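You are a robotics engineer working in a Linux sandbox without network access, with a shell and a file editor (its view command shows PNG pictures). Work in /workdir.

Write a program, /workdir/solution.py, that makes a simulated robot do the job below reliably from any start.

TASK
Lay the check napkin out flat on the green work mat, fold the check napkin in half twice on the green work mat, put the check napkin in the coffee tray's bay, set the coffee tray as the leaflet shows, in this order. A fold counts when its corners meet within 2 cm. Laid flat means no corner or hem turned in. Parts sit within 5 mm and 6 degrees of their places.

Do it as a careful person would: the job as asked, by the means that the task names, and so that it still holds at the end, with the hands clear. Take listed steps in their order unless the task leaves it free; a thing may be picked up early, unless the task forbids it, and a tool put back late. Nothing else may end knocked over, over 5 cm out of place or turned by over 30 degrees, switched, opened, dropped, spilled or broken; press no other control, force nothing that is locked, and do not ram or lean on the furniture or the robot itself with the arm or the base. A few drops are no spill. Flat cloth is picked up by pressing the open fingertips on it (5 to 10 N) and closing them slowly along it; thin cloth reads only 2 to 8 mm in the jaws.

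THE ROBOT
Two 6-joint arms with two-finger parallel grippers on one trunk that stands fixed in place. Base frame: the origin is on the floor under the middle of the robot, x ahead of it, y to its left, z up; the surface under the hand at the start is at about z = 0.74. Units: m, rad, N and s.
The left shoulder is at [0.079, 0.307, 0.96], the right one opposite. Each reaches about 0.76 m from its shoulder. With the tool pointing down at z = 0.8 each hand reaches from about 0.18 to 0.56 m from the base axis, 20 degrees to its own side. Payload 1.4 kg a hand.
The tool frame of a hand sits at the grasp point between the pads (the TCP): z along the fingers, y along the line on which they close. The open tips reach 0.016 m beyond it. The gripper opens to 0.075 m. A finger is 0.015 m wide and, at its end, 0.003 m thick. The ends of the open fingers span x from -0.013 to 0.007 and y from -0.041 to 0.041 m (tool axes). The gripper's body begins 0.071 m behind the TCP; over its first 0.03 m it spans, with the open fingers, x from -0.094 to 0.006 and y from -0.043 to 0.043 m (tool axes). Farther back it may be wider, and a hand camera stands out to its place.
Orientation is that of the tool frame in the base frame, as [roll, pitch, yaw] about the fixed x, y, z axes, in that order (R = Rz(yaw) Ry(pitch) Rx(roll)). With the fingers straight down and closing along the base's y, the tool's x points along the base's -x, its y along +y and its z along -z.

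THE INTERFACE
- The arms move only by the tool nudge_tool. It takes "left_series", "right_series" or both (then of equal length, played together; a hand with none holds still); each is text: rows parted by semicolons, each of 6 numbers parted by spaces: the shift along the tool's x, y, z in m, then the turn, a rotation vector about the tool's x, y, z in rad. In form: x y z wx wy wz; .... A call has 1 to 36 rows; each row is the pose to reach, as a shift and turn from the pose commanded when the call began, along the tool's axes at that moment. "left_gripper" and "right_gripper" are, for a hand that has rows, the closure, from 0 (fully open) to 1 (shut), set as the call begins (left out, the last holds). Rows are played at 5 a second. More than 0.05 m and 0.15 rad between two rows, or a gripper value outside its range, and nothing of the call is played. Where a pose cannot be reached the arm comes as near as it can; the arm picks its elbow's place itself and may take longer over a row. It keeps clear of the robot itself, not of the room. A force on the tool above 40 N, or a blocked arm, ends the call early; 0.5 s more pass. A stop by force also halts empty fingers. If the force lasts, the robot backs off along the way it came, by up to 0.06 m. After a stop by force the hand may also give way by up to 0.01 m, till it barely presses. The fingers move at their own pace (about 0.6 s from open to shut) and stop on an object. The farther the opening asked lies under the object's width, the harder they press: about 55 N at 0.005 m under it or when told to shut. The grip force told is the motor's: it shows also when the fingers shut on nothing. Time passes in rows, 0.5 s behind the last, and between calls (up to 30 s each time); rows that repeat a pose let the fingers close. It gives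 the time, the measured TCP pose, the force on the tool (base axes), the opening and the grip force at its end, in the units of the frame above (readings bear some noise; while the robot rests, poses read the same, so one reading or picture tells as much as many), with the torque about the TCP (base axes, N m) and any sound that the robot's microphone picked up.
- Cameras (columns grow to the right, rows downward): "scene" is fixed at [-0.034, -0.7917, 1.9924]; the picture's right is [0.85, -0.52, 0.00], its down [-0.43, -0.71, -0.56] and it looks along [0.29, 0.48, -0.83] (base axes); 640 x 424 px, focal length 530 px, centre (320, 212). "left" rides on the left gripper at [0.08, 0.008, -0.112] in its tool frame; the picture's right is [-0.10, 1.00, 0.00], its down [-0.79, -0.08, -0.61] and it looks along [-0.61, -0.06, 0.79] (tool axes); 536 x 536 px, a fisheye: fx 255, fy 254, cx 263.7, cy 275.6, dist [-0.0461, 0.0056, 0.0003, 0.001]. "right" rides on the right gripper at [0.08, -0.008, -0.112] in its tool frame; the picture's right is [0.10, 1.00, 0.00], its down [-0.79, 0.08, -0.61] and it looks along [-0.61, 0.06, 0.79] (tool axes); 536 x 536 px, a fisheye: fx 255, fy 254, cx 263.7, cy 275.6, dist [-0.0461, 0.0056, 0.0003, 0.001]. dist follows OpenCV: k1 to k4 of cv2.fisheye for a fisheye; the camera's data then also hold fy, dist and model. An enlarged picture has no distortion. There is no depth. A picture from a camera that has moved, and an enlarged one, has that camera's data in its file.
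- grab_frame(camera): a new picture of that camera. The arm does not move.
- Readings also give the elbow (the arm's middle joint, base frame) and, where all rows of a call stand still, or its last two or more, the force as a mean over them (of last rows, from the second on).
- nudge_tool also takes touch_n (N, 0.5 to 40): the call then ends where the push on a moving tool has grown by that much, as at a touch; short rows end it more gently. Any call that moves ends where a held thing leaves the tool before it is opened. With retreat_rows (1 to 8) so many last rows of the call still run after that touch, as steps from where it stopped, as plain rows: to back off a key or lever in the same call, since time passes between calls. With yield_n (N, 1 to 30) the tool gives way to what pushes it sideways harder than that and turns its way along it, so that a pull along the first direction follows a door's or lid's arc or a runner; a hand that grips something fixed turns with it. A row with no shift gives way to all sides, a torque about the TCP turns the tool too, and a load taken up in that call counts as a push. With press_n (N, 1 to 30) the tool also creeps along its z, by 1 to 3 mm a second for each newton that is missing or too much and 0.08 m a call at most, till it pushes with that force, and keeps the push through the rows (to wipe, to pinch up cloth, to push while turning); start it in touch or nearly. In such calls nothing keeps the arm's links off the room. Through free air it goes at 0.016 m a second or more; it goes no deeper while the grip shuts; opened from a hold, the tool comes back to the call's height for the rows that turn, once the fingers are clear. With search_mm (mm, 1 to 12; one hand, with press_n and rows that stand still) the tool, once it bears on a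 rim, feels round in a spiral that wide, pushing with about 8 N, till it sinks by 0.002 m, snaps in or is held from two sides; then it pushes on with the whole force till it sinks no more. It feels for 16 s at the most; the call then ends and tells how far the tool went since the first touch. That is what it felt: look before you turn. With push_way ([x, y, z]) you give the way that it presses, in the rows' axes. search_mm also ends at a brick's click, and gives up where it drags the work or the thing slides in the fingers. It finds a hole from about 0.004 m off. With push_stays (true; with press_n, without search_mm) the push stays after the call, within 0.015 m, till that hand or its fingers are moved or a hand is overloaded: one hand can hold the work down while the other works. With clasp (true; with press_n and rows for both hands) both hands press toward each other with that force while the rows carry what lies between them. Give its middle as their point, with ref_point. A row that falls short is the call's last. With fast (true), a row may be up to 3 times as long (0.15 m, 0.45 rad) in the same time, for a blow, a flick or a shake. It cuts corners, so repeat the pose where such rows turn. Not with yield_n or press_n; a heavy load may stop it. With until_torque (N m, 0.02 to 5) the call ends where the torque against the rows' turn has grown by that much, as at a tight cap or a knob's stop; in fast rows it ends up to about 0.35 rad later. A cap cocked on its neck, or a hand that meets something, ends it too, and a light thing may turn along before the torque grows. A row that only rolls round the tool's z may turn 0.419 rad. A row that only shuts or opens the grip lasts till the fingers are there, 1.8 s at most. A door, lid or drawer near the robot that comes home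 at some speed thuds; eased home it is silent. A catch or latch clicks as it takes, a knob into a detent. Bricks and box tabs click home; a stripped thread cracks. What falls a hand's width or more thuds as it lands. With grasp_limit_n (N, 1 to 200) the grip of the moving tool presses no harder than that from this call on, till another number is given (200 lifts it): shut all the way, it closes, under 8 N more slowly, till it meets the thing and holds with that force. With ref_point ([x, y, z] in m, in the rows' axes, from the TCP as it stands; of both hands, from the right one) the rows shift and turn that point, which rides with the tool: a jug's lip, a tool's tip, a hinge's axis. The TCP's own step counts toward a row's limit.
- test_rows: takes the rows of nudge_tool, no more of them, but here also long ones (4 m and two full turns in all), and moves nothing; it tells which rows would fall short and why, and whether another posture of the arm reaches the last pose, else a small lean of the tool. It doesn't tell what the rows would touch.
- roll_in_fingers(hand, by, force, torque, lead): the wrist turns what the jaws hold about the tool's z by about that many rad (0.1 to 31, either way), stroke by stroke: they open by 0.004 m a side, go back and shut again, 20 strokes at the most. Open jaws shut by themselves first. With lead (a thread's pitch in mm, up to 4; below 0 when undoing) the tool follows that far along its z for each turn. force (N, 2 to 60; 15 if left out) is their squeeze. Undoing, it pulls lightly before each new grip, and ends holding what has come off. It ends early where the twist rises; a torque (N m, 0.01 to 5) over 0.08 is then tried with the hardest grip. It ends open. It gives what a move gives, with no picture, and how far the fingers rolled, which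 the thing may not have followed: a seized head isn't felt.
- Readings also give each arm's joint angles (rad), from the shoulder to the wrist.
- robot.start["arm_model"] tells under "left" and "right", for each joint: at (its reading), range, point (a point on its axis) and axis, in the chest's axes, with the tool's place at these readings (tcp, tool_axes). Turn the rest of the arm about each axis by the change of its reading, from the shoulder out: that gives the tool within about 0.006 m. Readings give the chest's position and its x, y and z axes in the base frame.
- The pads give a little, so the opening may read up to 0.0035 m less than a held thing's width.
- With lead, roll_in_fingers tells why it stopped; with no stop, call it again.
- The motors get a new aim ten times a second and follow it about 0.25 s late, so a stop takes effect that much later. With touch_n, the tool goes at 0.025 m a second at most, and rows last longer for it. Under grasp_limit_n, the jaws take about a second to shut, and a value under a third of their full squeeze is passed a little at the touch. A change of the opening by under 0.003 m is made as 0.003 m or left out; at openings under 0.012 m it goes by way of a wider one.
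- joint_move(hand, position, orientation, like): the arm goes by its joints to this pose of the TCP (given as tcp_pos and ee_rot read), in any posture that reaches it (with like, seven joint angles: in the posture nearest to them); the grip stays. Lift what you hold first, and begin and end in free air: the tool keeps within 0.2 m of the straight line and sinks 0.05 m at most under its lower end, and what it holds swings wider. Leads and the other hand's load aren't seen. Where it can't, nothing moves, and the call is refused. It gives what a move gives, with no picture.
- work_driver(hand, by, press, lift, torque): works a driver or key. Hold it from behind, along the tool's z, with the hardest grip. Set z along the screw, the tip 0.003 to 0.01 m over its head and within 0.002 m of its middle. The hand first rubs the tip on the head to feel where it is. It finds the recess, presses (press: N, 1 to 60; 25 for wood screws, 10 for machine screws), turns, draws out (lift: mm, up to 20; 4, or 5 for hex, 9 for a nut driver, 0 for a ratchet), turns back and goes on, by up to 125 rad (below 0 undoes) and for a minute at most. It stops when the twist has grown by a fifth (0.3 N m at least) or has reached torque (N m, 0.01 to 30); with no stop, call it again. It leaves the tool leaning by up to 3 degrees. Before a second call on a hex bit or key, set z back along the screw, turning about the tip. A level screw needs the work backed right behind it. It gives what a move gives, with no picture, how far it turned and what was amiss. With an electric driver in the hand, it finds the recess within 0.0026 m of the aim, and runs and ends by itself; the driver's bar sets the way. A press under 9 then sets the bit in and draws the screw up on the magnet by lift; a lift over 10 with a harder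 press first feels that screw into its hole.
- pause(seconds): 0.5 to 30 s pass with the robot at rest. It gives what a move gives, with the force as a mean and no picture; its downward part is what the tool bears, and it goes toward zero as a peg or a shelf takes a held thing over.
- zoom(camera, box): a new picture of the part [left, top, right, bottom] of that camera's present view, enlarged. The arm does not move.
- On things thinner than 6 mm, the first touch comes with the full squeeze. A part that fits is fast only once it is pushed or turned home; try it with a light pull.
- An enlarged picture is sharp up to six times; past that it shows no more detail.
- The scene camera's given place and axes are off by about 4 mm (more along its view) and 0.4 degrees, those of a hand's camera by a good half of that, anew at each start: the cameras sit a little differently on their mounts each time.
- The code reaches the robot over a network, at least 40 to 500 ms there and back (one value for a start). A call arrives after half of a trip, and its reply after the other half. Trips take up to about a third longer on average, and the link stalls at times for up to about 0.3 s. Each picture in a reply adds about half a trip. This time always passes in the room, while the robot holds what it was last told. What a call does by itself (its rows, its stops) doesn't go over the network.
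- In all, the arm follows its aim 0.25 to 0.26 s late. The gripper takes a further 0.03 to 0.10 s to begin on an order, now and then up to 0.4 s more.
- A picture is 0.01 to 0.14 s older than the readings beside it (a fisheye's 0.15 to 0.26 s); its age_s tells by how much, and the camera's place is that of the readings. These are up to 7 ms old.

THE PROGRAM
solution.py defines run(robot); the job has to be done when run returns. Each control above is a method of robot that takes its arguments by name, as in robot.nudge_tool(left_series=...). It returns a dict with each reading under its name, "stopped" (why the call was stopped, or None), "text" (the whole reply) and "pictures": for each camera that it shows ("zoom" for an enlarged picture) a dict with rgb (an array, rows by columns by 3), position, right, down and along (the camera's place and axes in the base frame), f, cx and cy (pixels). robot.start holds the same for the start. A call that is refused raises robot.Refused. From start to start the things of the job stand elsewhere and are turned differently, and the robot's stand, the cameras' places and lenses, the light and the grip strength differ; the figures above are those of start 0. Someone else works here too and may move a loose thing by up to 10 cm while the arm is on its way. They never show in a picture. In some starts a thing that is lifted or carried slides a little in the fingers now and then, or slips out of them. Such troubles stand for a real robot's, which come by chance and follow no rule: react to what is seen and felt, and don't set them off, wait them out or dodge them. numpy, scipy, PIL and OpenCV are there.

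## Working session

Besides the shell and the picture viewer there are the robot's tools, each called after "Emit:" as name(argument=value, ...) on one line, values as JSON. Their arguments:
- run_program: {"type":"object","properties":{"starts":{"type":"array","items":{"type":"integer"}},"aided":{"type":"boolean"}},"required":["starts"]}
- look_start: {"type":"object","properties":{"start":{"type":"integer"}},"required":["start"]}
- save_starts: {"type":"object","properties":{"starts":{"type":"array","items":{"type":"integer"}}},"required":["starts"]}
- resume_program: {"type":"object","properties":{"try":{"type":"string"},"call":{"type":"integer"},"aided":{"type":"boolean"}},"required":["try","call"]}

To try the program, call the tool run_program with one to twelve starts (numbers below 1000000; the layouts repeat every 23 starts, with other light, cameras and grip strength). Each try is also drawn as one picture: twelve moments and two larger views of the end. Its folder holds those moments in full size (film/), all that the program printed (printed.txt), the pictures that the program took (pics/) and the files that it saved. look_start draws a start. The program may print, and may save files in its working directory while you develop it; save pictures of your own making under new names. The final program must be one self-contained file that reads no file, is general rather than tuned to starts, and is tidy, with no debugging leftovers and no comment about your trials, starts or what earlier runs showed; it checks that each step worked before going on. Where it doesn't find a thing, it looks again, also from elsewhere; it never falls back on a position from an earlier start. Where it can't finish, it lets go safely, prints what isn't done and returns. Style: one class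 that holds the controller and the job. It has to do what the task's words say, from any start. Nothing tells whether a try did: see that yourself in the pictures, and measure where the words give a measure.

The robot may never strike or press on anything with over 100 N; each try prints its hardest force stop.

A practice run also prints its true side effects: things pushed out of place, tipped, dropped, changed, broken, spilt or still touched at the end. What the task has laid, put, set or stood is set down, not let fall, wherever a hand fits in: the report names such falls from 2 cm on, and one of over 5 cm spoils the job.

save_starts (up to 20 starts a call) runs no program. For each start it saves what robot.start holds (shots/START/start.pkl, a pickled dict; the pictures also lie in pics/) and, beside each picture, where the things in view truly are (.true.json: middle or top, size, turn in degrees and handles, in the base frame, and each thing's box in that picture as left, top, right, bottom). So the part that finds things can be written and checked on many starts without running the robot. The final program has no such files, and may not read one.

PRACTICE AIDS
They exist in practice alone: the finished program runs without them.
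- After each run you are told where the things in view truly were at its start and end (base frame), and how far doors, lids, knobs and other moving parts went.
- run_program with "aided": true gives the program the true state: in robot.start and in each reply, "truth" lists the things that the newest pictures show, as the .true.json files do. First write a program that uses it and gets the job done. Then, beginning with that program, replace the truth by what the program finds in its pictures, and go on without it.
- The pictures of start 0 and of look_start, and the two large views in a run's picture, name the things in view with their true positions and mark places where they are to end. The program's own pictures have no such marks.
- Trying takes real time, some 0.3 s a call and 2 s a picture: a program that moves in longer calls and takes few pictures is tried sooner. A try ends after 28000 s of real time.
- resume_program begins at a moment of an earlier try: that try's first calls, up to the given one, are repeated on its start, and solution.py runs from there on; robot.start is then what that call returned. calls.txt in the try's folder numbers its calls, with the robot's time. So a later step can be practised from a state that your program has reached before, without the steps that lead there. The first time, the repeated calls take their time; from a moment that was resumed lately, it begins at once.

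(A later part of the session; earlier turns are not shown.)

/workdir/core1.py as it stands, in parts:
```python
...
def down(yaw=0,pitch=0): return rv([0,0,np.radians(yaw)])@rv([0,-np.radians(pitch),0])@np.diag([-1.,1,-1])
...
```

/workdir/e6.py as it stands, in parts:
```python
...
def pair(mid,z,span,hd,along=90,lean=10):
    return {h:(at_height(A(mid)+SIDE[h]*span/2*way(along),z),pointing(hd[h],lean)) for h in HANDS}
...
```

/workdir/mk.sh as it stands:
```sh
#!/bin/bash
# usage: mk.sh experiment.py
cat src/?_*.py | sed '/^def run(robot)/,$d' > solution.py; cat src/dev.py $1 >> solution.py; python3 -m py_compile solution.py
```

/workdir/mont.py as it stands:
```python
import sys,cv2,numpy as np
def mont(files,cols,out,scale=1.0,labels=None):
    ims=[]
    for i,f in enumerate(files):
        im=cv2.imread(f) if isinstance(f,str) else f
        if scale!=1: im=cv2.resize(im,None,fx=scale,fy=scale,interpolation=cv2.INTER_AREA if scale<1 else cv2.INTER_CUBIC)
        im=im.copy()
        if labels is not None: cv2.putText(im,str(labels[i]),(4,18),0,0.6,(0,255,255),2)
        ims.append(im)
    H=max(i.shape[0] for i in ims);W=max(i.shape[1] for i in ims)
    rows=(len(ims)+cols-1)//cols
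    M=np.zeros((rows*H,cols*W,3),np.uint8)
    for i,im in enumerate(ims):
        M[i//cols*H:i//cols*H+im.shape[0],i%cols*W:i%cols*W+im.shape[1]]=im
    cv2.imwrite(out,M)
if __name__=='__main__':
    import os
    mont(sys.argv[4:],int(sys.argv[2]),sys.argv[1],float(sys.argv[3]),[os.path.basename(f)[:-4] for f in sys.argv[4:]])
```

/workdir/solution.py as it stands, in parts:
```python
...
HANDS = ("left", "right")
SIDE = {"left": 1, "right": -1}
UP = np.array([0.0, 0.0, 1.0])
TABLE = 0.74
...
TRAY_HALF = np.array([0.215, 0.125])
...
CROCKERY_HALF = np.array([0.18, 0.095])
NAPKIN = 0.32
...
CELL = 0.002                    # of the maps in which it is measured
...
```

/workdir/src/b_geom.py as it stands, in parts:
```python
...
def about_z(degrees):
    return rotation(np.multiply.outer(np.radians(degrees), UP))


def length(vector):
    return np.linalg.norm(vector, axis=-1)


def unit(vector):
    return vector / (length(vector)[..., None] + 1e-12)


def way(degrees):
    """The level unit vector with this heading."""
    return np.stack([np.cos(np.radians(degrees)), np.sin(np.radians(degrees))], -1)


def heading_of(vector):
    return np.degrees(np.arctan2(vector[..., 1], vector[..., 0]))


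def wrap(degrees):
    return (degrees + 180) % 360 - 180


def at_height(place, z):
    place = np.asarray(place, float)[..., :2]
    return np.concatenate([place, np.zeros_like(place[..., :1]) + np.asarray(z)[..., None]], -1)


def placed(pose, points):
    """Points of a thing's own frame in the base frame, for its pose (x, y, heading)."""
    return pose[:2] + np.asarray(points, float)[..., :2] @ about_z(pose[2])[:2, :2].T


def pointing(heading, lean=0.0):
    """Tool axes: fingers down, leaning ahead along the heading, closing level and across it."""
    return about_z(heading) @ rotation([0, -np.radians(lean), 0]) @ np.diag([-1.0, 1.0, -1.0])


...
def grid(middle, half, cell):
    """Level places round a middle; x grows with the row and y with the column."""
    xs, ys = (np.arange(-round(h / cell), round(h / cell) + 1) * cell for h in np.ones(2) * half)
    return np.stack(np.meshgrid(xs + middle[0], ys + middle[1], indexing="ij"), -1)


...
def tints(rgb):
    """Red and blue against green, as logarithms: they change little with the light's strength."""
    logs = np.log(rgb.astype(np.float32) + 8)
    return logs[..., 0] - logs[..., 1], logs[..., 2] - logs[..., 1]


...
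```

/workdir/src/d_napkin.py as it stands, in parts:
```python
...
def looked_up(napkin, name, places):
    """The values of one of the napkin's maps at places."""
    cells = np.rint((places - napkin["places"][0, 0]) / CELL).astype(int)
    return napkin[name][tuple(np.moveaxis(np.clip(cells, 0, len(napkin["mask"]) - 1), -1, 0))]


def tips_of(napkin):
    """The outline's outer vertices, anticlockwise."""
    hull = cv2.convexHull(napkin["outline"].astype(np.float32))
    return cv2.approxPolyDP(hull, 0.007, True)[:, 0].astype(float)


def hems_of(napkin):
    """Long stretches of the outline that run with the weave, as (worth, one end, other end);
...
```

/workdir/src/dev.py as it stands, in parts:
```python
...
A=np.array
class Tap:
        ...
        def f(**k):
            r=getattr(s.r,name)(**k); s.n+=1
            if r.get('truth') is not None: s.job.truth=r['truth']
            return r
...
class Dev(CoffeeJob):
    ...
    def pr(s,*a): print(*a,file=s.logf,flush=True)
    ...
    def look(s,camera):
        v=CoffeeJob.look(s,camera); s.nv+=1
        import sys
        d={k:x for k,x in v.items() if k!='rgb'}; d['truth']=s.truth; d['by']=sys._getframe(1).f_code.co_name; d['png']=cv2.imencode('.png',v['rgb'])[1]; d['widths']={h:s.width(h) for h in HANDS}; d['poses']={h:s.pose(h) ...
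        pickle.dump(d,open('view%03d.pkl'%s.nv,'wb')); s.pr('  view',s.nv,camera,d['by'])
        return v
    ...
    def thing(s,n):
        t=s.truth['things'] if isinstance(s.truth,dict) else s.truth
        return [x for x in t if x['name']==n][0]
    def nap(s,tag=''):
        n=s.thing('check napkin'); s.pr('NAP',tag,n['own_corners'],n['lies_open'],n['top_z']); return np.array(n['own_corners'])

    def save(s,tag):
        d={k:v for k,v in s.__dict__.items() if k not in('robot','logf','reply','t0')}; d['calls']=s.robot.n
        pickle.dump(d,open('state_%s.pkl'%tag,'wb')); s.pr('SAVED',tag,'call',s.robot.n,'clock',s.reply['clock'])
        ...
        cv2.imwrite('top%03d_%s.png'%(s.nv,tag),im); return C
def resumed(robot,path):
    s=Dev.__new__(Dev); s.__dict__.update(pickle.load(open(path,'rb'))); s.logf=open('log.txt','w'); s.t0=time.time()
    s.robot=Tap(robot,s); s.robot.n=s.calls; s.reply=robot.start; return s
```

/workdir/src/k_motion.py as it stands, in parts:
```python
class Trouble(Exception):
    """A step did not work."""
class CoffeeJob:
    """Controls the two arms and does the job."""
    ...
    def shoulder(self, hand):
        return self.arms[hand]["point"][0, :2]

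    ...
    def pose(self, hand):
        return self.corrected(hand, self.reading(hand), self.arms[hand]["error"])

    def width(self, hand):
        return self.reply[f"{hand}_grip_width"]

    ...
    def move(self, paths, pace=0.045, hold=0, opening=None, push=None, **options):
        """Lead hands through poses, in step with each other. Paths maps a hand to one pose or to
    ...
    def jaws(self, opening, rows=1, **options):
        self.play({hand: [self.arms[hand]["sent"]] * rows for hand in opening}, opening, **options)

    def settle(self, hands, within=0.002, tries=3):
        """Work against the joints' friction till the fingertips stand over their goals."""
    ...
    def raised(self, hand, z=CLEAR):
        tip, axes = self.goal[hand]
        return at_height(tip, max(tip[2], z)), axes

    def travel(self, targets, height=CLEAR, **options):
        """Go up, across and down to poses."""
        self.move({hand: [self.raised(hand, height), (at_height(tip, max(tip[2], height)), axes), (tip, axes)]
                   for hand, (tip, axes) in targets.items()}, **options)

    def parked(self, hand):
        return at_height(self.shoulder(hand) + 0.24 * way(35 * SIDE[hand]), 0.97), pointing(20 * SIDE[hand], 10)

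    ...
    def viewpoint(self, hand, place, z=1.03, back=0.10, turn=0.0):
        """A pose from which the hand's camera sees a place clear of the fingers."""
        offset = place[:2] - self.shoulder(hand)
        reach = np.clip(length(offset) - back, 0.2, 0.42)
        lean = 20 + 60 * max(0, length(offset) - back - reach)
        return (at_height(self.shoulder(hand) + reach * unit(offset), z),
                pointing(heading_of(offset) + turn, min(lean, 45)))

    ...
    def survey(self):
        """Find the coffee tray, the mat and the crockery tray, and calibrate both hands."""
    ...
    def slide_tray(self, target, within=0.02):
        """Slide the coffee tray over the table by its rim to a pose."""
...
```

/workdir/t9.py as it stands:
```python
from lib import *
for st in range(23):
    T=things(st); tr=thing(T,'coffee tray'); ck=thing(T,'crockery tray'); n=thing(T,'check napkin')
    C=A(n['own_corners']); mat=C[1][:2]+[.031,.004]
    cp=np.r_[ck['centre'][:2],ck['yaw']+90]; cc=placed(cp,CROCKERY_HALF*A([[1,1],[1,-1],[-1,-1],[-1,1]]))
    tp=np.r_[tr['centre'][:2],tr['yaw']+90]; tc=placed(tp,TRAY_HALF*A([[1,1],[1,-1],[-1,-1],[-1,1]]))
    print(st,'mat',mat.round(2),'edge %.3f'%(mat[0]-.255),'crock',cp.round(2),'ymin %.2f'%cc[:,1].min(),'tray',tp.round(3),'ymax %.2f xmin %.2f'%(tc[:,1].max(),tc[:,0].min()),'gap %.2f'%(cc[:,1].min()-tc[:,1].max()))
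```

View /workdir/v/a.png

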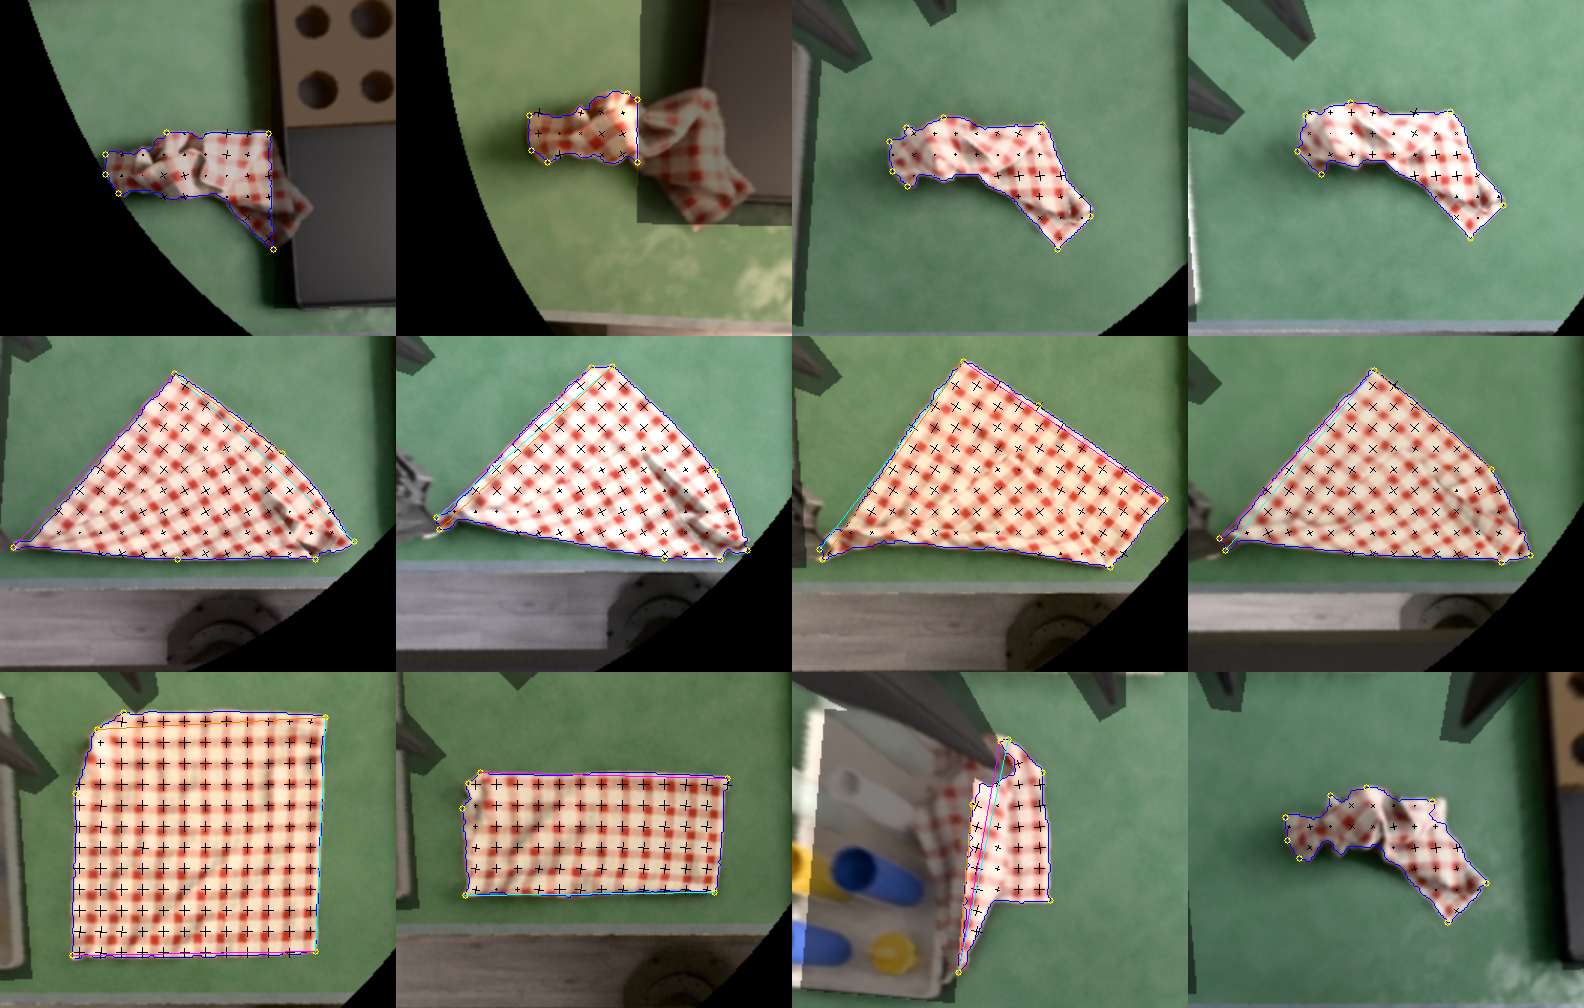

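```bash
cd /workdir && cat >> src/d_napkin.py <<'E'


def quadrangle(napkin):
    """The four corners (anticlockwise) where the outline's sides meet, how far the cloth falls
    short of each, and how far the outline strays from its sides."""
    outline = napkin["outline"]
    corners = cv2.boxPoints(cv2.minAreaRect(outline.astype(np.float32))).astype(float)
    corners = corners[np.argsort(heading_of(corners - corners.mean(0)))]
    for _ in range(2):
        sides = np.roll(corners, -1, 0) - corners
        normals = unit(sides) @ about_z(90)[:2, :2]
        offsets = outline[:, None] - corners
        off, run = (offsets * normals).sum(2), (offsets * unit(sides)).sum(2)
        inner = (run > 0.02) & (run < length(sides) - 0.02) & (np.abs(off).argmin(1)[:, None] == range(4))
        if inner.sum(0).min() < 8:
            return corners, np.ones(4), 1.0
        lines = np.array([cv2.fitLine(outline[own].astype(np.float32), cv2.DIST_L1, 0, 1e-4, 1e-4)[:, 0]
                          for own in inner.T], float)
        normals = lines[:, :2] @ about_z(90)[:2, :2]
        levels = (normals * lines[:, 2:]).sum(1)
        corners = np.array([np.linalg.lstsq(normals[[i - 1, i]], levels[[i - 1, i]], rcond=None)[0] for i in range(4)])
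    return corners, length(outline[:, None] - corners).min(0), np.abs(off[inner]).max()


def shift_between(before, after, place, reach=0.04):
    """How far the cloth round a place lies shifted in a later reading, and the share that fits."""
    def marks(napkin, places):
        red = tints(looked_up(napkin, "rgb", places))[0]
        mask = looked_up(napkin, "mask", places)
        return (mask * (1 + 0.25 * np.tanh((red - np.median(red[mask])) / 0.15)) if mask.any() else mask).astype(np.float32)

    small, large = grid(place, 0.07, CELL), grid(place, 0.07 + reach, CELL)
    old, new = marks(before, small), marks(after, large)
    old_free, new_free = (looked_up(n, "free", p).astype(np.float32) for n, p in ((before, small), (after, large)))
    squares, product, count = (cv2.matchTemplate(a * new_free, b * old_free, cv2.TM_CCORR) for a, b in
                               ((new ** 2, 1), (new, old), (1, old ** 2)))
    shifts = grid((0, 0), reach, CELL)
    fit = 2 * product / (squares + count + 0.02 * (old ** 2).sum() + 1e-6)
    best = np.unravel_index((fit - length(shifts) ** 2 * 20).argmax(), fit.shape)
    return shifts[best], fit[best]
E
cat > src/l_cloth.py <<'E'

    # ------------------------------------------------------------ handling the napkin

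    def read_napkin(self, view, middle, half=0.29):
        off_limits = [(self.tray, TRAY_HALF + 0.008), (self.crockery, CROCKERY_HALF + 0.008)]
        return read_napkin(view, middle, off_limits, half)

    def find_napkin(self):
        """Look at the napkin from above, and from elsewhere till a view shows all of it."""
        work = self.work + [NAPKIN / 2, 0]
        place, best = self.napkin_at, None
        for hand, z, back, aside in (("right", 1.04, 0.12, 0), ("right", 1.08, 0.12, -0.15), ("left", 1.06, 0.12, 0.1),
                                     ("left", 1.08, 0.18, 0.25), ("right", 1.08, 0.18, -0.3)):
            place = place if best or place is self.napkin_at and not aside else work + [0, aside]
            self.travel({h: self.viewpoint(h, place, z, back) if h == hand else self.parked(h) for h in HANDS}, hold=1)
            napkin = self.read_napkin(self.look(hand), place)
            if napkin and (not best or napkin["area"] > best["area"] or napkin["cut"].sum() < 8):
                best, place = napkin, napkin["middle"]
                if napkin["cut"].sum() < 8:
                    break
        if not best:
            raise Trouble("the napkin isn't found")
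        self.napkin_at = best["middle"]
        return best

    def holds_cloth(self, hand):
        return 0.0007 < self.width(hand) < 0.02

    def pinch(self, napkin, grips, opening=0.04, press=7.0):
        """Pinch up the napkin with both hands; grips maps a hand to (place, heading, lean)."""
        def at(z):
            return {hand: (at_height(place, TABLE + z), pointing(heading, lean))
                    for hand, (place, heading, lean) in grips.items()}

        self.travel(at(0.10), opening=dict.fromkeys(grips, opening), hold=1)
        for hand, (place, heading, lean) in grips.items():
            closer = self.read_napkin(self.look(hand), place, 0.13)
            shift, fit = shift_between(napkin, closer, place) if closer else (np.zeros(2), 0)
            self.pr("SHIFT", hand, shift, fit)
            if fit < 0.7 or length(shift) > (0.036 if napkin["area"] < 0.4 else 0.015):
                raise Trouble("the napkin has moved")
            grips = {**grips, hand: (place + shift * (1 if length(shift) > 0.007 else 0.5), heading, lean)}
        self.move(at(0.025), pace=0.03)
        self.settle(grips, within=0.003, tries=1)
        self.move(at(0.003), pace=0.015, push=dict.fromkeys(grips, -press * UP))
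        for limit in (30, 200):
            self.jaws(dict.fromkeys(grips, 0), grasp_limit_n=limit)
        self.move(at(0.012), pace=0.01)
        if not all(map(self.holds_cloth, grips)):
            self.move(at(0.004), pace=0.01)
            self.let_go()
            raise Trouble("a pinch came up empty")

    def let_go(self, opening=0.04):
        self.jaws(dict.fromkeys(HANDS, opening))
        self.move({hand: self.raised(hand) for hand in HANDS})

    def span(self):
        return length(self.pose("left")[0] - self.pose("right")[0])

    def held(self, grips, middle, z, span, along):
        """Both hands' poses, with the line from the right to the left one turned to a heading."""
        turn = wrap(along - heading_of(grips["left"][0] - grips["right"][0]))
        poses = {}
        for hand, (_, heading, lean) in grips.items():
            place = middle + SIDE[hand] * span / 2 * way(along)
            bearing = heading_of(place - self.shoulder(hand))
            roll = np.clip(wrap(heading - bearing) + turn, -103, 103)
            poses[hand] = at_height(place, TABLE + z), pointing(bearing + roll, lean if span < 0.2 else 10)
        return poses

    def lay(self, grips, start, end, drop, span, along, floor=0.0):
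        """Lay what hangs by its drop from both hands, drawing it from one place to another."""
        run = length(end - start)
        steps = [(run, drop + 0.015), (run - 0.025, drop - 0.015), (min(drop, run - 0.01) - 0.03, drop - 0.045),
                 (0.06, 0.045), (0.015, 0.016), (0, 0.005)]
        poses = [self.held(grips, end + s * unit(start - end), floor + z, span, along) for s, z in steps]
        self.move(poses[0], pace=0.035, hold=3)
        self.move({hand: [pose[hand] for pose in poses[1:]] for hand in HANDS}, pace=0.028)
        self.let_go()

    def grip_near(self, hand, napkin, tip, line):
        """The cost and (place, heading, lean) of the best grip on a tip of the outline, or None.
        A pinch takes best where it closes along the weave with both fingertips on the cloth."""
        places = napkin["places"][napkin["mask"] & (length(napkin["places"] - tip) < 0.06)]
        places = places[np.argsort(length(places - tip))]
        weave = looked_up(napkin, "weave", places).mean()
        inward = unit(places.mean(0) - tip)
        options = [(tip + 0.02 * inward, heading_of(inward) + turn, cost)
                   for turn, cost in ((0, 50), (180, 55), (45, 75), (-45, 75), (90, 90), (-90, 90))]
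        for heading in np.degrees(np.angle(weave)) / 4 + np.arange(0, 360, 90) if abs(weave) > 0.4 else ():
            feet = placed(np.r_[0, 0, heading], [[-0.006, 0.02], [0.01, 0.02], [-0.006, -0.02], [0.01, -0.02]])
            fits = looked_up(napkin, "depth", places[:, None] + feet).min(1) > 0.005
            if fits.any() and length(places[fits.argmax()] - tip) < 0.048:
                options.append((places[fits.argmax()], heading, 20 * abs(np.sin(np.radians(heading - line)))))
        best = None
        for place, heading, cost in sorted(options, key=lambda option: option[2]):
            if best is None or cost < best[0]:
                stance = self.stance(hand, place, [(heading + turn, abs(turn)) for turn in (0, 10, -10)], most_lean=35)
                if stance and (best is None or cost + 0.7 * stance[1] < best[0]):
                    best = cost + 0.7 * stance[1], (place, *stance)
        return best

    def plan_spreading(self, napkin, stuck):
        """Grips on both ends of a hem or, if none shows, of the napkin's longest reach, and
        whether most of the cloth then hangs on the robot's side of them."""
        pairs = [] if stuck % 3 == 2 else hems_of(napkin)[:6]
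        pairs += sorted(((length(end - start) - 0.5, start, end) for start, end in permutations(tips_of(napkin), 2)
                         if end[1] < start[1]), key=lambda pair: -pair[0])[:6]
        plans = []
        for worth, start, end in pairs:
            beyond = worth < 0 or start[1] > end[1]
            tips = dict(zip(HANDS, (start, end) if start[1] > end[1] else (end, start)))
            line = heading_of(tips["left"] - tips["right"])
            if abs(line - 90) > (68 if worth > 0 else 85) or plans and 500 * worth < max(plans)[0]:
                continue
            found = {hand: self.grip_near(hand, napkin, tips[hand], line) for hand in HANDS}
            if all(found.values()):
                merit = 500 * worth - 0.3 * sum(cost for cost, _ in found.values())
                plans.append((merit, len(plans), {hand: grip for hand, (_, grip) in found.items()}, not beyond))
                self.pr("  plan", round(merit), round(worth, 3), tips, [(round(c), g[0].round(3), round(g[1]), g[2]) for c, g in found.values()])
        if not plans:
            raise Trouble("the napkin is out of reach")
        return max(plans)[2:]

    def spread(self, napkin, grips, away):
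        """Lift the napkin by two grips, draw it taut between them and lay it down again."""
        self.pinch(napkin, grips)
        near, middle = self.work
        ends = (max(near - 0.035, 0.22), max(near + 0.295, 0.55)) if away else (near + 0.36, near + 0.026)
        start, end = np.array([[x, middle] for x in ends])
        over = np.array([near + 0.15, middle])
        span = min(length(grips["left"][0] - grips["right"][0]) - 0.02, 0.27)
        self.travel(self.held(grips, over, 0.335, span, 90), height=TABLE + 0.15, pace=0.035)
        while span < 0.35 and span - self.span() < 0.007:
            span += 0.015
            self.move(self.held(grips, over, 0.335, span, 90))
        self.pr("SPAN", span, self.span())
        self.nap("hang")
        self.lay(grips, start, end, 0.30, self.span() - 0.004, 90)
        self.napkin_at = self.work + [NAPKIN / 2, 0]

    def lies_flat(self, napkin):
        corners, short, stray = quadrangle(napkin)
        sides = length(corners - np.roll(corners, 1, 0))
        skew = length(corners[0] - corners[2]) - length(corners[1] - corners[3])
        self.pr("QUAD area %.2f" % napkin["area"], corners.round(3).tolist(), "short", short.round(3), "stray %.3f" % stray, "sides", sides.round(3), "skew %.3f" % skew)
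        return short.max() < 0.009 and stray < 0.009 and np.abs(sides - NAPKIN).max() < 0.016

    def flatten(self):
        areas, stuck = [0.0], 0
        for _ in range(12):
            napkin = self.find_napkin()
            if self.lies_flat(napkin):
                return napkin
            stuck = 0 if napkin["area"] > min(areas[-1] + 0.1, 0.85) else stuck + 1
            areas.append(napkin["area"])
            try:
                self.spread(napkin, *self.plan_spreading(napkin, stuck))
            except Trouble as trouble:
                self.pr("FAILED", trouble)
        raise Trouble("the napkin doesn't lie flat")

    def fold(self, napkin, line, insets, offset, end, along):
        """Pinch up the middle line that runs nearest to a heading, lift it and lay it down."""
        corners = quadrangle(napkin)[0]
        middles = (corners + np.roll(corners, 1, 0)) / 2
        first = (unit(middles - middles.mean(0)) @ way(line)).argmax()
        line = heading_of(middles[first] - middles[first - 2])
        lean = 10 if length(middles[first] - middles[first - 2]) > 0.25 else 20
        grips = {hand: (middles[first - 1 + SIDE[hand]] - SIDE[hand] * inset * way(line) + offset * way(line + 90),
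                        line + 90 + 90 * SIDE[hand], lean) for hand, inset in zip(HANDS, insets)}
        self.pr("FOLD", grips)
        self.pinch(napkin, grips)
        left, right = (self.goal[hand][0][:2] for hand in HANDS)
        span = length(left - right)
        self.move(self.held(grips, (left + right) / 2, 0.18, span, line), pace=0.025)
        self.pr("SPAN", span, self.span())
        self.nap("hang")
        self.lay(grips, end - 0.195 * way(along + 90), end, 0.155, span, along)
        self.napkin_at = end - 0.08 * way(along + 90)
E
python3 - <<'E'
s=open('/workdir/src/dev.py').read()
s=s.replace("def resumed(","""    def find_napkin(s):
        n=CoffeeJob.find_napkin(s); C=s.nap('look')
        im=cv2.resize(np.ascontiguousarray(n['rgb'][::-1,::-1,::-1]).astype(np.uint8),None,fx=1.5,fy=1.5); top=n['places'][-1,-1]
        px=lambda p:tuple(int(x) for x in np.rint(((top-A(p)[:2])[::-1]/CELL+.5)*1.5-.5))
        for i,c in enumerate(C): cv2.putText(im,str(i),px(c+A([-.005,.005,0])),0,0.45,(255,0,0),1)
        s.im=im; s.top_=top; s.imname='top%03d.png'%s.nv; cv2.imwrite(s.imname,im); s.save('v%d'%s.nv); return n
    def pinch(s,napkin,grips,**k):
        px=lambda p:tuple(int(x) for x in np.rint(((s.top_-A(p)[:2])[::-1]/CELL+.5)*1.5-.5))
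        for p,h,l in grips.values():
            for sg in(1,-1): cv2.line(s.im,px(p+sg*.02*way(h+90)-.006*way(h)),px(p+sg*.02*way(h+90)+.01*way(h)),(0,0,0),2)
        cv2.imwrite(s.imname,s.im); CoffeeJob.pinch(s,napkin,grips,**k)
def resumed(""")
s=s.replace("n=s.thing('check napkin'); s.pr(","""n=[x for x in (s.truth['things'] if isinstance(s.truth,dict) else s.truth or []) if x['name']=='check napkin']
        if not n: return np.zeros((0,3))
        n=n[0]; s.pr(""")
open('/workdir/src/dev.py','w').write(s)
E
cat > ex.py <<'E'
def begin(robot):
    j=Dev(robot); j.survey()
    low=placed(j.crockery,CROCKERY_HALF*A([[1,-1],[-1,-1]]))[:,1].min()
    j.work=A([j.mat_edge+0.035,min(0.02,low-0.25)]); j.napkin_at=j.work+[0.16,0]
    j.slide_tray(A([j.mat_edge+0.24,j.work[1]-0.42,0.])); return j
def dist(j,tag):
    C=j.nap(); j.pr('DIST',tag,[(a,b,round(float(length(C[a]-C[b])),3)) for a in range(4) for b in range(a)])
E
cat ex.py - > e7.py <<'E'
def run(robot):
    j=begin(robot)
    n=j.flatten(); dist(j,'flat')
    c=A([j.mat_edge+0.195,j.work[1]])
    j.fold(n,90,(0.016,0.016),0.0105,c+0.08*way(240),150); n=j.find_napkin(); j.lies_flat(n); dist(j,'fold1')
    j.fold(n,60,(0.024,0.018),0.0105,j.work+[0.03,0],90); n=j.find_napkin(); j.lies_flat(n); dist(j,'fold2')
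E
./mk.sh e7.py; python3 t9.py 2>&1 | head -26 | cut -c1-170
```

```text
0 mat [ 0.52 -0.05] edge 0.265 crock [ 0.46  0.27 -4.  ] ymin 0.17 tray [ 0.567 -0.346 15.   ] ymax -0.17 xmin 0.33 gap 0.34
1 mat [0.52 0.05] edge 0.265 crock [ 0.49  0.37 -7.  ] ymin 0.25 tray [  0.517  -0.315 -11.   ] ymax -0.15 xmin 0.28 gap 0.40
2 mat [ 0.52 -0.05] edge 0.265 crock [0.5  0.26 5.  ] ymin 0.15 tray [ 0.539 -0.333  5.   ] ymax -0.19 xmin 0.31 gap 0.34
3 mat [0.47 0.05] edge 0.215 crock [ 0.42  0.39 12.  ] ymin 0.26 tray [ 0.441 -0.147 -4.   ] ymax -0.01 xmin 0.22 gap 0.26
4 mat [0.52 0.05] edge 0.265 crock [ 0.5   0.42 -3.  ] ymin 0.32 tray [ 0.556 -0.213 -2.   ] ymax -0.08 xmin 0.34 gap 0.40
5 mat [0.47 0.15] edge 0.215 crock [ 0.41  0.48 -4.  ] ymin 0.38 tray [ 0.515 -0.117 10.   ] ymax 0.04 xmin 0.28 gap 0.33
6 mat [ 0.52 -0.05] edge 0.265 crock [0.5  0.24 8.  ] ymin 0.12 tray [  0.57   -0.395 -14.   ] ymax -0.22 xmin 0.33 gap 0.34
7 mat [0.47 0.15] edge 0.215 crock [ 0.44  0.42 -2.  ] ymin 0.32 tray [ 0.555 -0.053  2.   ] ymax 0.08 xmin 0.34 gap 0.24
8 mat [0.52 0.1 ] edge 0.265 crock [0.46 0.39 8.  ] ymin 0.27 tray [ 0.619 -0.186  4.   ] ymax -0.05 xmin 0.40 gap 0.31
9 mat [0.52 0.05] edge 0.265 crock [ 0.48  0.38 -9.  ] ymin 0.26 tray [  0.537  -0.196 -16.   ] ymax -0.02 xmin 0.30 gap 0.28
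10 mat [0.57 0.1 ] edge 0.315 crock [ 0.54  0.42 -5.  ] ymin 0.31 tray [ 0.552 -0.266  6.   ] ymax -0.12 xmin 0.33 gap 0.42
11 mat [0.52 0.15] edge 0.265 crock [0.46 0.51 5.  ] ymin 0.40 tray [ 0.539 -0.217  4.   ] ymax -0.08 xmin 0.32 gap 0.47
12 mat [0.42 0.05] edge 0.164 crock [0.39 0.38 1.  ] ymin 0.28 tray [ 0.415 -0.196  1.   ] ymax -0.07 xmin 0.20 gap 0.35
13 mat [0.52 0.1 ] edge 0.265 crock [ 0.47  0.4  13.  ] ymin 0.27 tray [ 0.595 -0.18  15.   ] ymax -0.00 xmin 0.35 gap 0.27
14 mat [0.57 0.05] edge 0.315 crock [ 0.52  0.41 -2.  ] ymin 0.31 tray [ 0.607 -0.253  3.   ] ymax -0.12 xmin 0.39 gap 0.42
15 mat [0.52 0.05] edge 0.265 crock [0.47 0.4  0.  ] ymin 0.31 tray [ 0.627 -0.158 -1.   ] ymax -0.03 xmin 0.41 gap 0.34
16 mat [0.52 0.1 ] edge 0.265 crock [ 0.49  0.45 -8.  ] ymin 0.33 tray [ 0.554 -0.137 -1.   ] ymax -0.01 xmin 0.34 gap 0.34
17 mat [0.52 0.  ] edge 0.266 crock [0.45 0.28 4.  ] ymin 0.17 tray [ 0.614 -0.212  1.   ] ymax -0.08 xmin 0.40 gap 0.25
18 mat [0.57 0.  ] edge 0.315 crock [0.51 0.35 2.  ] ymin 0.25 tray [ 0.573 -0.318  0.   ] ymax -0.19 xmin 0.36 gap 0.44
19 mat [0.52 0.05] edge 0.265 crock [0.47 0.38 4.  ] ymin 0.27 tray [ 0.544 -0.313  3.   ] ymax -0.18 xmin 0.32 gap 0.44
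20 mat [0.52 0.  ] edge 0.265 crock [0.46 0.3  3.  ] ymin 0.20 tray [ 0.536 -0.321  2.   ] ymax -0.19 xmin 0.32 gap 0.39
21 mat [0.52 0.1 ] edge 0.265 crock [0.48 0.47 3.  ] ymin 0.36 tray [ 0.508 -0.097 -1.   ] ymax 0.03 xmin 0.29 gap 0.33
22 mat [0.52 0.05] edge 0.265 crock [0.48 0.38 3.  ] ymin 0.28 tray [  0.534  -0.285 -11.   ] ymax -0.12 xmin 0.30 gap 0.40
```

Emit:
run_program(starts=[0,19,11,14,12], aided=true)

```text
start 0: the program crashed; ended at 373 s after 216 calls; force stops 0; side effects: none; picture: runs/016_start0/film.png
truly, at the start (base frame, m): check napkin middle [0.481, -0.065, 0.763], its own corners [[0.52, 0.063, 0.743], [0.489, -0.054, 0.74], [0.372, -0.16, 0.741], [0.527, -0.074, 0.751]], 20% lying open; coffee tray's bay top [0.476, -0.371, 0.746], turned -75.0 degrees; coffee tray middle [0.567, -0.346, 0.75], turned -75.0 degrees; blue coffee beaker middle [0.34, 0.325, 0.771], turned -94.0 degrees; blue coffee beaker middle [0.419, 0.234, 0.771], turned -94.0 degrees; cream pourer middle [0.504, 0.229, 0.778], turned -94.0 degrees; small tumbler middle [0.51, 0.313, 0.782], turned -94.0 degrees; small tumbler middle [0.589, 0.223, 0.782], turned -94.0 degrees; yellow sugar pot middle [0.425, 0.319, 0.77], turned -94.0 degrees; sugar pot lid middle [0.335, 0.24, 0.759], turned -94.0 degrees; crockery tray middle [0.465, 0.274, 0.746], turned -94.0 degrees
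truly, at the end (base frame, m): check napkin middle [0.462, -0.07, 0.743], its own corners [[0.325, 0.096, 0.741], [0.564, 0.091, 0.743], [0.63, -0.233, 0.741], [0.316, -0.224, 0.741]], 85% lying open; green work mat top [0.52, -0.05, 0.74], turned 0.0 degrees; coffee tray's bay top [0.416, -0.485, 0.746], turned -89.0 degrees; coffee tray middle [0.51, -0.482, 0.75], turned -89.0 degrees; blue coffee beaker middle [0.34, 0.325, 0.771], turned -94.0 degrees; blue coffee beaker middle [0.419, 0.235, 0.771], turned -94.0 degrees; cream pourer middle [0.504, 0.229, 0.778], turned -94.0 degrees; small tumbler middle [0.51, 0.313, 0.782], turned -94.0 degrees; small tumbler middle [0.581, 0.228, 0.782], turned -69.0 degrees; yellow sugar pot middle [0.425, 0.319, 0.77], turned -94.0 degrees; sugar pot lid middle [0.335, 0.24, 0.759], turned -94.0 degrees; crockery tray middle [0.465, 0.274, 0.746], turned -94.0 degrees
Traceback (most recent call last):
  File "solution.py", line 1086, in run
    n=j.flatten(); dist(j,'flat')
  File "solution.py", line 987, in flatten
    raise Trouble("the napkin doesn't lie flat")
<run_path>.Trouble: the napkin doesn't lie flat

start 19: the program crashed; ended at 408 s after 227 calls; force stops 0; side effects: none; picture: runs/016_start19/film.png
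truly, at the start (base frame, m): check napkin middle [0.481, 0.035, 0.763], its own corners [[0.52, 0.163, 0.743], [0.489, 0.046, 0.74], [0.372, -0.06, 0.741], [0.527, 0.026, 0.751]], 20% lying open; coffee tray's bay top [0.449, -0.318, 0.746], turned -87.0 degrees; coffee tray middle [0.544, -0.313, 0.75], turned -87.0 degrees; blue coffee beaker middle [0.341, 0.409, 0.771], turned -86.0 degrees; blue coffee beaker middle [0.431, 0.329, 0.771], turned -86.0 degrees; cream pourer middle [0.516, 0.335, 0.778], turned -86.0 degrees; small tumbler middle [0.511, 0.42, 0.782], turned -86.0 degrees; small tumbler middle [0.601, 0.34, 0.782], turned -86.0 degrees; yellow sugar pot middle [0.426, 0.414, 0.77], turned -86.0 degrees; sugar pot lid middle [0.347, 0.324, 0.759], turned -86.0 degrees; crockery tray middle [0.471, 0.375, 0.746], turned -86.0 degrees
truly, at the end (base frame, m): check napkin middle [0.387, 0.038, 0.748], its own corners [[0.393, 0.174, 0.741], [0.493, 0.076, 0.741], [0.297, -0.171, 0.741], [0.522, -0.009, 0.741]], 40% lying open; green work mat top [0.52, 0.05, 0.74], turned 0.0 degrees; coffee tray's bay top [0.403, -0.396, 0.746], turned -89.0 degrees; coffee tray middle [0.498, -0.394, 0.75], turned -89.0 degrees; blue coffee beaker middle [0.341, 0.409, 0.771], turned -86.0 degrees; blue coffee beaker middle [0.431, 0.329, 0.771], turned -86.0 degrees; cream pourer middle [0.516, 0.335, 0.778], turned -86.0 degrees; small tumbler middle [0.511, 0.42, 0.782], turned -86.0 degrees; small tumbler middle [0.601, 0.34, 0.782], turned -86.0 degrees; yellow sugar pot middle [0.426, 0.414, 0.77], turned -86.0 degrees; sugar pot lid middle [0.347, 0.324, 0.759], turned -86.0 degrees; coffee tray leaflet middle [0.817, 0.218, 0.873], turned -87.0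 degrees; crockery tray middle [0.471, 0.375, 0.746], turned -86.0 degrees
Traceback (most recent call last):
  File "solution.py", line 1086, in run
    n=j.flatten(); dist(j,'flat')
  File "solution.py", line 987, in flatten
    raise Trouble("the napkin doesn't lie flat")
<run_path>.Trouble: the napkin doesn't lie flat

start 11: the program crashed; ended at 334 s after 169 calls; force stops 0; side effects: none; picture: runs/016_start11/film.png
truly, at the start (base frame, m): check napkin middle [0.481, 0.135, 0.763], its own corners [[0.52, 0.263, 0.743], [0.489, 0.146, 0.74], [0.372, 0.04, 0.741], [0.527, 0.126, 0.751]], 20% lying open; coffee tray's bay top [0.445, -0.223, 0.746], turned -86.0 degrees; coffee tray middle [0.539, -0.217, 0.75], turned -86.0 degrees; blue coffee beaker middle [0.324, 0.537, 0.771], turned -85.0 degrees; blue coffee beaker middle [0.417, 0.46, 0.771], turned -85.0 degrees; cream pourer middle [0.501, 0.468, 0.778], turned -85.0 degrees; small tumbler middle [0.494, 0.552, 0.782], turned -85.0 degrees; small tumbler middle [0.586, 0.475, 0.782], turned -85.0 degrees; yellow sugar pot middle [0.409, 0.544, 0.77], turned -85.0 degrees; sugar pot lid middle [0.332, 0.452, 0.759], turned -85.0 degrees; crockery tray middle [0.455, 0.506, 0.746], turned -85.0 degrees
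truly, at the end (base frame, m): check napkin middle [0.397, 0.025, 0.743], its own corners [[0.4, 0.187, 0.741], [0.532, 0.189, 0.744], [0.525, -0.143, 0.741], [0.369, -0.145, 0.741]], 67% lying open; green work mat top [0.52, 0.15, 0.74], turned 0.0 degrees; coffee tray's bay top [0.398, -0.402, 0.746], turned -88.0 degrees; coffee tray middle [0.493, -0.4, 0.75], turned -88.0 degrees; blue coffee beaker middle [0.324, 0.537, 0.771], turned -85.0 degrees; blue coffee beaker middle [0.417, 0.46, 0.771], turned -85.0 degrees; cream pourer middle [0.501, 0.468, 0.778], turned -85.0 degrees; small tumbler middle [0.494, 0.552, 0.782], turned -85.0 degrees; small tumbler middle [0.586, 0.475, 0.782], turned -85.0 degrees; yellow sugar pot middle [0.409, 0.544, 0.77], turned -85.0 degrees; sugar pot lid middle [0.332, 0.452, 0.759], turned -85.0 degrees; crockery tray middle [0.455, 0.506, 0.746], turned -85.0 degrees
Traceback (most recent call last):
  File "solution.py", line 1086, in run
    n=j.flatten(); dist(j,'flat')
  File "solution.py", line 987, in flatten
    raise Trouble("the napkin doesn't lie flat")
<run_path>.Trouble: the napkin doesn't lie flat

start 14: the program crashed; ended at 302 s after 176 calls; force stops 0; side effects: none; picture: runs/016_start14/film.png
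truly, at the start (base frame, m): check napkin middle [0.531, 0.035, 0.763], its own corners [[0.57, 0.163, 0.743], [0.539, 0.046, 0.74], [0.422, -0.06, 0.741], [0.577, 0.026, 0.751]], 20% lying open; coffee tray's bay top [0.512, -0.258, 0.746], turned -87.0 degrees; coffee tray middle [0.607, -0.253, 0.75], turned -87.0 degrees; blue coffee beaker middle [0.39, 0.456, 0.771], turned -92.0 degrees; blue coffee beaker middle [0.471, 0.367, 0.771], turned -92.0 degrees; cream pourer middle [0.556, 0.364, 0.778], turned -92.0 degrees; small tumbler middle [0.559, 0.449, 0.782], turned -92.0 degrees; small tumbler middle [0.641, 0.36, 0.782], turned -92.0 degrees; yellow sugar pot middle [0.475, 0.452, 0.77], turned -92.0 degrees; sugar pot lid middle [0.386, 0.371, 0.759], turned -92.0 degrees; crockery tray middle [0.515, 0.408, 0.746], turned -92.0 degrees
truly, at the end (base frame, m): check napkin middle [0.502, 0.011, 0.743], its own corners [[0.358, 0.177, 0.741], [0.647, 0.166, 0.741], [0.662, -0.158, 0.741], [0.341, -0.146, 0.741]], 90% lying open; green work mat top [0.57, 0.05, 0.74], turned 0.0 degrees; coffee tray's bay top [0.45, -0.388, 0.746], turned -89.0 degrees; coffee tray middle [0.545, -0.387, 0.75], turned -89.0 degrees; blue coffee beaker middle [0.39, 0.456, 0.771], turned -92.0 degrees; blue coffee beaker middle [0.471, 0.367, 0.771], turned -92.0 degrees; cream pourer middle [0.556, 0.364, 0.778], turned -92.0 degrees; small tumbler middle [0.559, 0.449, 0.782], turned -92.0 degrees; small tumbler middle [0.641, 0.36, 0.782], turned -92.0 degrees; yellow sugar pot middle [0.475, 0.452, 0.77], turned -92.0 degrees; sugar pot lid middle [0.386, 0.371, 0.759], turned -92.0 degrees; coffee tray leaflet middle [0.879, 0.235, 0.873], turned -90.0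 degrees; crockery tray middle [0.515, 0.408, 0.746], turned -92.0 degrees; pasta tree leaflet middle [1.011, -0.24, 0.873], turned 90.0 degrees
Traceback (most recent call last):
  File "solution.py", line 1086, in run
    n=j.flatten(); dist(j,'flat')
  File "solution.py", line 987, in flatten
    raise Trouble("the napkin doesn't lie flat")
<run_path>.Trouble: the napkin doesn't lie flat

start 12: the program crashed; ended at 24 s after 16 calls; force stops 0; side effects: none; picture: runs/016_start12/film.png
truly, at the start (base frame, m): check napkin middle [0.377, 0.035, 0.762], its own corners [[0.417, 0.16, 0.743], [0.388, 0.046, 0.74], [0.271, -0.059, 0.743], [0.425, 0.03, 0.768]], 21% lying open; green work mat top [0.42, 0.05, 0.74], turned 0.0 degrees; coffee tray's bay top [0.32, -0.197, 0.746], turned -89.0 degrees; coffee tray middle [0.415, -0.196, 0.75], turned -89.0 degrees; blue coffee beaker middle [0.261, 0.419, 0.771], turned -89.0 degrees; blue coffee beaker middle [0.347, 0.335, 0.771], turned -89.0 degrees; cream pourer middle [0.432, 0.337, 0.778], turned -89.0 degrees; small tumbler middle [0.431, 0.422, 0.782], turned -89.0 degrees; small tumbler middle [0.517, 0.338, 0.782], turned -89.0 degrees; yellow sugar pot middle [0.346, 0.42, 0.77], turned -89.0 degrees; sugar pot lid middle [0.262, 0.334, 0.759], turned -89.0 degrees; crockery tray middle [0.389, 0.379, 0.746], turned -89.0 degrees
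truly, at the end (base frame, m): check napkin middle [0.377, 0.035, 0.762], its own corners [[0.417, 0.16, 0.743], [0.388, 0.046, 0.74], [0.271, -0.059, 0.743], [0.425, 0.03, 0.768]], 21% lying open; green work mat top [0.42, 0.05, 0.74], turned 0.0 degrees; coffee tray's bay top [0.32, -0.197, 0.746], turned -89.0 degrees; coffee tray middle [0.415, -0.196, 0.75], turned -89.0 degrees; blue coffee beaker middle [0.261, 0.419, 0.771], turned -89.0 degrees; blue coffee beaker middle [0.347, 0.335, 0.771], turned -89.0 degrees; cream pourer middle [0.432, 0.337, 0.778], turned -89.0 degrees; small tumbler middle [0.431, 0.422, 0.782], turned -89.0 degrees; small tumbler middle [0.517, 0.338, 0.782], turned -89.0 degrees; yellow sugar pot middle [0.346, 0.42, 0.77], turned -89.0 degrees; sugar pot lid middle [0.262, 0.334, 0.759], turned -89.0 degrees; crockery tray middle [0.389, 0.379, 0.746], turned -89.0 degrees; coffee tray leaflet middle [0.738, 0.221, 0.873], turned -84.0 degrees
Traceback (most recent call last):
  File "solution.py", line 1085, in run
    j=begin(robot)
  File "solution.py", line 1078, in begin
    j=Dev(robot); j.survey()
                  ~~~~~~~~^^
  File "solution.py", line 767, in survey
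    raise Trouble("the crockery tray isn't found")
<run_path>.Trouble: the crockery tray isn't found
```

```bash
cd /workdir && cat > seq.py <<'E'
import sys,glob,cv2
from mont import mont
fs=[f for d in sys.argv[2:] for f in sorted(glob.glob(f'runs/{d}/top*.png'))]
ims=[cv2.resize(cv2.imread(f)[30:-30,10:-10],None,fx=0.62,fy=0.62,interpolation=cv2.INTER_AREA) for f in fs]
mont(ims,int(sys.argv[1]),'v/a.png',1,[f.split('start')[1].replace('/top',':')[:-4] for f in fs])
E
python3 seq.py 6 016_start0 016_start19; for s in 0 19; do echo == $s; grep -E "FAILED|TROUB|SHIFT|NAP look|view.*find_nap" runs/016_start$s/log.txt | sed -e 's/NAP look.*\]\]/open/' -e 's/find_napkin//' | awk '{printf "%s | ", $0} /view/{print ""}' | cut -c1-220; done
```

```text
== 0
  view 9 right  | 
open 0.2 0.816 | SHIFT left [-0.022 -0.014] 0.85559183 | SHIFT right [ 0.002 -0.002] 0.9613577 |   view 12 right  | 
open 0.57 0.766 | SHIFT left [ 0.    -0.014] 0.9823457 | SHIFT right [ 0.002 -0.006] 0.97735626 |   view 15 right  | 
open 0.95 0.753 | SHIFT left [ 0.002 -0.014] 0.9663682 | SHIFT right [0. 0.] 0.97909653 |   view 18 right  | 
open 0.92 0.763 | SHIFT left [ 0.008 -0.014] 0.96507496 | FAILED the napkin has moved |   view 20 right  | 
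open 0.92 0.763 | SHIFT left [ 0.012 -0.02 ] 0.96213365 | FAILED the napkin has moved |   view 22 right  | 
open 0.92 0.763 | SHIFT left [ 0.002 -0.01 ] 0.9645552 | SHIFT right [ 0.004 -0.004] 0.98264474 | TROUBLE an arm fell short [('right hand out of reach, approached as far as the arm can', "row 1 (row 1: the arm can't take
  view 26 right  | 
open 0.89 0.767 | SHIFT left [ 0.002 -0.014] 0.962668 | SHIFT right [-0.002 -0.002] 0.9814725 |   view 29 right  | 
  view 30 right  | 
open 0.84 0.764 | SHIFT left [ 0.    -0.012] 0.9439677 | SHIFT right [-0.002 -0.002] 0.98277295 |   view 33 right  | 
  view 34 right  | 
open 0.88 0.767 | SHIFT left [ 0.    -0.014] 0.9298522 | SHIFT right [-0.002 -0.002] 0.982381 | FAILED a pinch came up empty |   view 37 right  | 
open 0.86 0.761 | SHIFT left [-0.01  -0.014] 0.9367126 | FAILED the napkin has moved |   view 39 right  | 
open 0.86 0.761 | SHIFT left [-0.004 -0.012] 0.94167024 | SHIFT right [ 0.002 -0.004] 0.98010856 |   view 42 right  | 
  view 43 right  | 
open 0.82 0.759 | SHIFT left [ 0.002 -0.014] 0.95392615 | SHIFT right [ 0.002 -0.002] 0.9720093 | 
== 19
  view 9 right  | 
open 0.2 0.816 | SHIFT left [-0.022 -0.01 ] 0.8157913 | SHIFT right [-0.004 -0.002] 0.9670668 |   view 12 right  | 
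open 0.57 0.773 | SHIFT left [-0.008  0.002] 0.9800539 | SHIFT right [-0.002 -0.002] 0.9772727 |   view 15 right  | 
open 0.95 0.751 | SHIFT left [-0.008  0.   ] 0.9815793 | SHIFT right [-0.004 -0.002] 0.9797104 |   view 18 right  | 
open 0.89 0.765 | SHIFT left [-0.01  0.  ] 0.9742479 | SHIFT right [-0.006 -0.002] 0.96034944 |   view 21 right  | 
open 0.82 0.762 | SHIFT left [-0.006 -0.004] 0.96562916 | SHIFT right [0.    0.002] 0.9809244 |   view 24 right  | 
open 0.82 0.767 | SHIFT left [-0.01  0.  ] 0.9829173 | SHIFT right [-0.004 -0.002] 0.9755393 |   view 27 right  | 
open 0.74 0.765 | SHIFT left [-0.01   0.002] 0.98137325 | SHIFT right [-0.004 -0.002] 0.9756333 |   view 30 right  | 
open 0.66 0.753 | SHIFT left [-0.008 -0.002] 0.9786564 | SHIFT right [-0.002 -0.002] 0.9832566 |   view 33 right  | 
open 0.49 0.767 | SHIFT left [-0.006 -0.006] 0.92380303 | SHIFT right [0.    0.002] 0.9825564 | TROUBLE an arm fell short [('left hand out of reach, approached as far as the arm can', 'row 3 (row 3: the arm would meet th
open 0.49 0.767 | SHIFT left [-0.004  0.002] 0.9857911 | SHIFT right [-0.004  0.   ] 0.969954 | TROUBLE an arm fell short [('left hand out of reach, approached as far as the arm can', 'row 1 (row 1: the arm would meet th
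open 0.49 0.767 | SHIFT left [-0.01  -0.006] 0.95581126 | SHIFT right [-0.002 -0.002] 0.97549134 |   view 42 right  | 
open 0.39 0.775 | SHIFT left [-0.004  0.004] 0.98379403 | SHIFT right [-0.002 -0.002] 0.96043223 | FAILED a pinch came up empty | 
```

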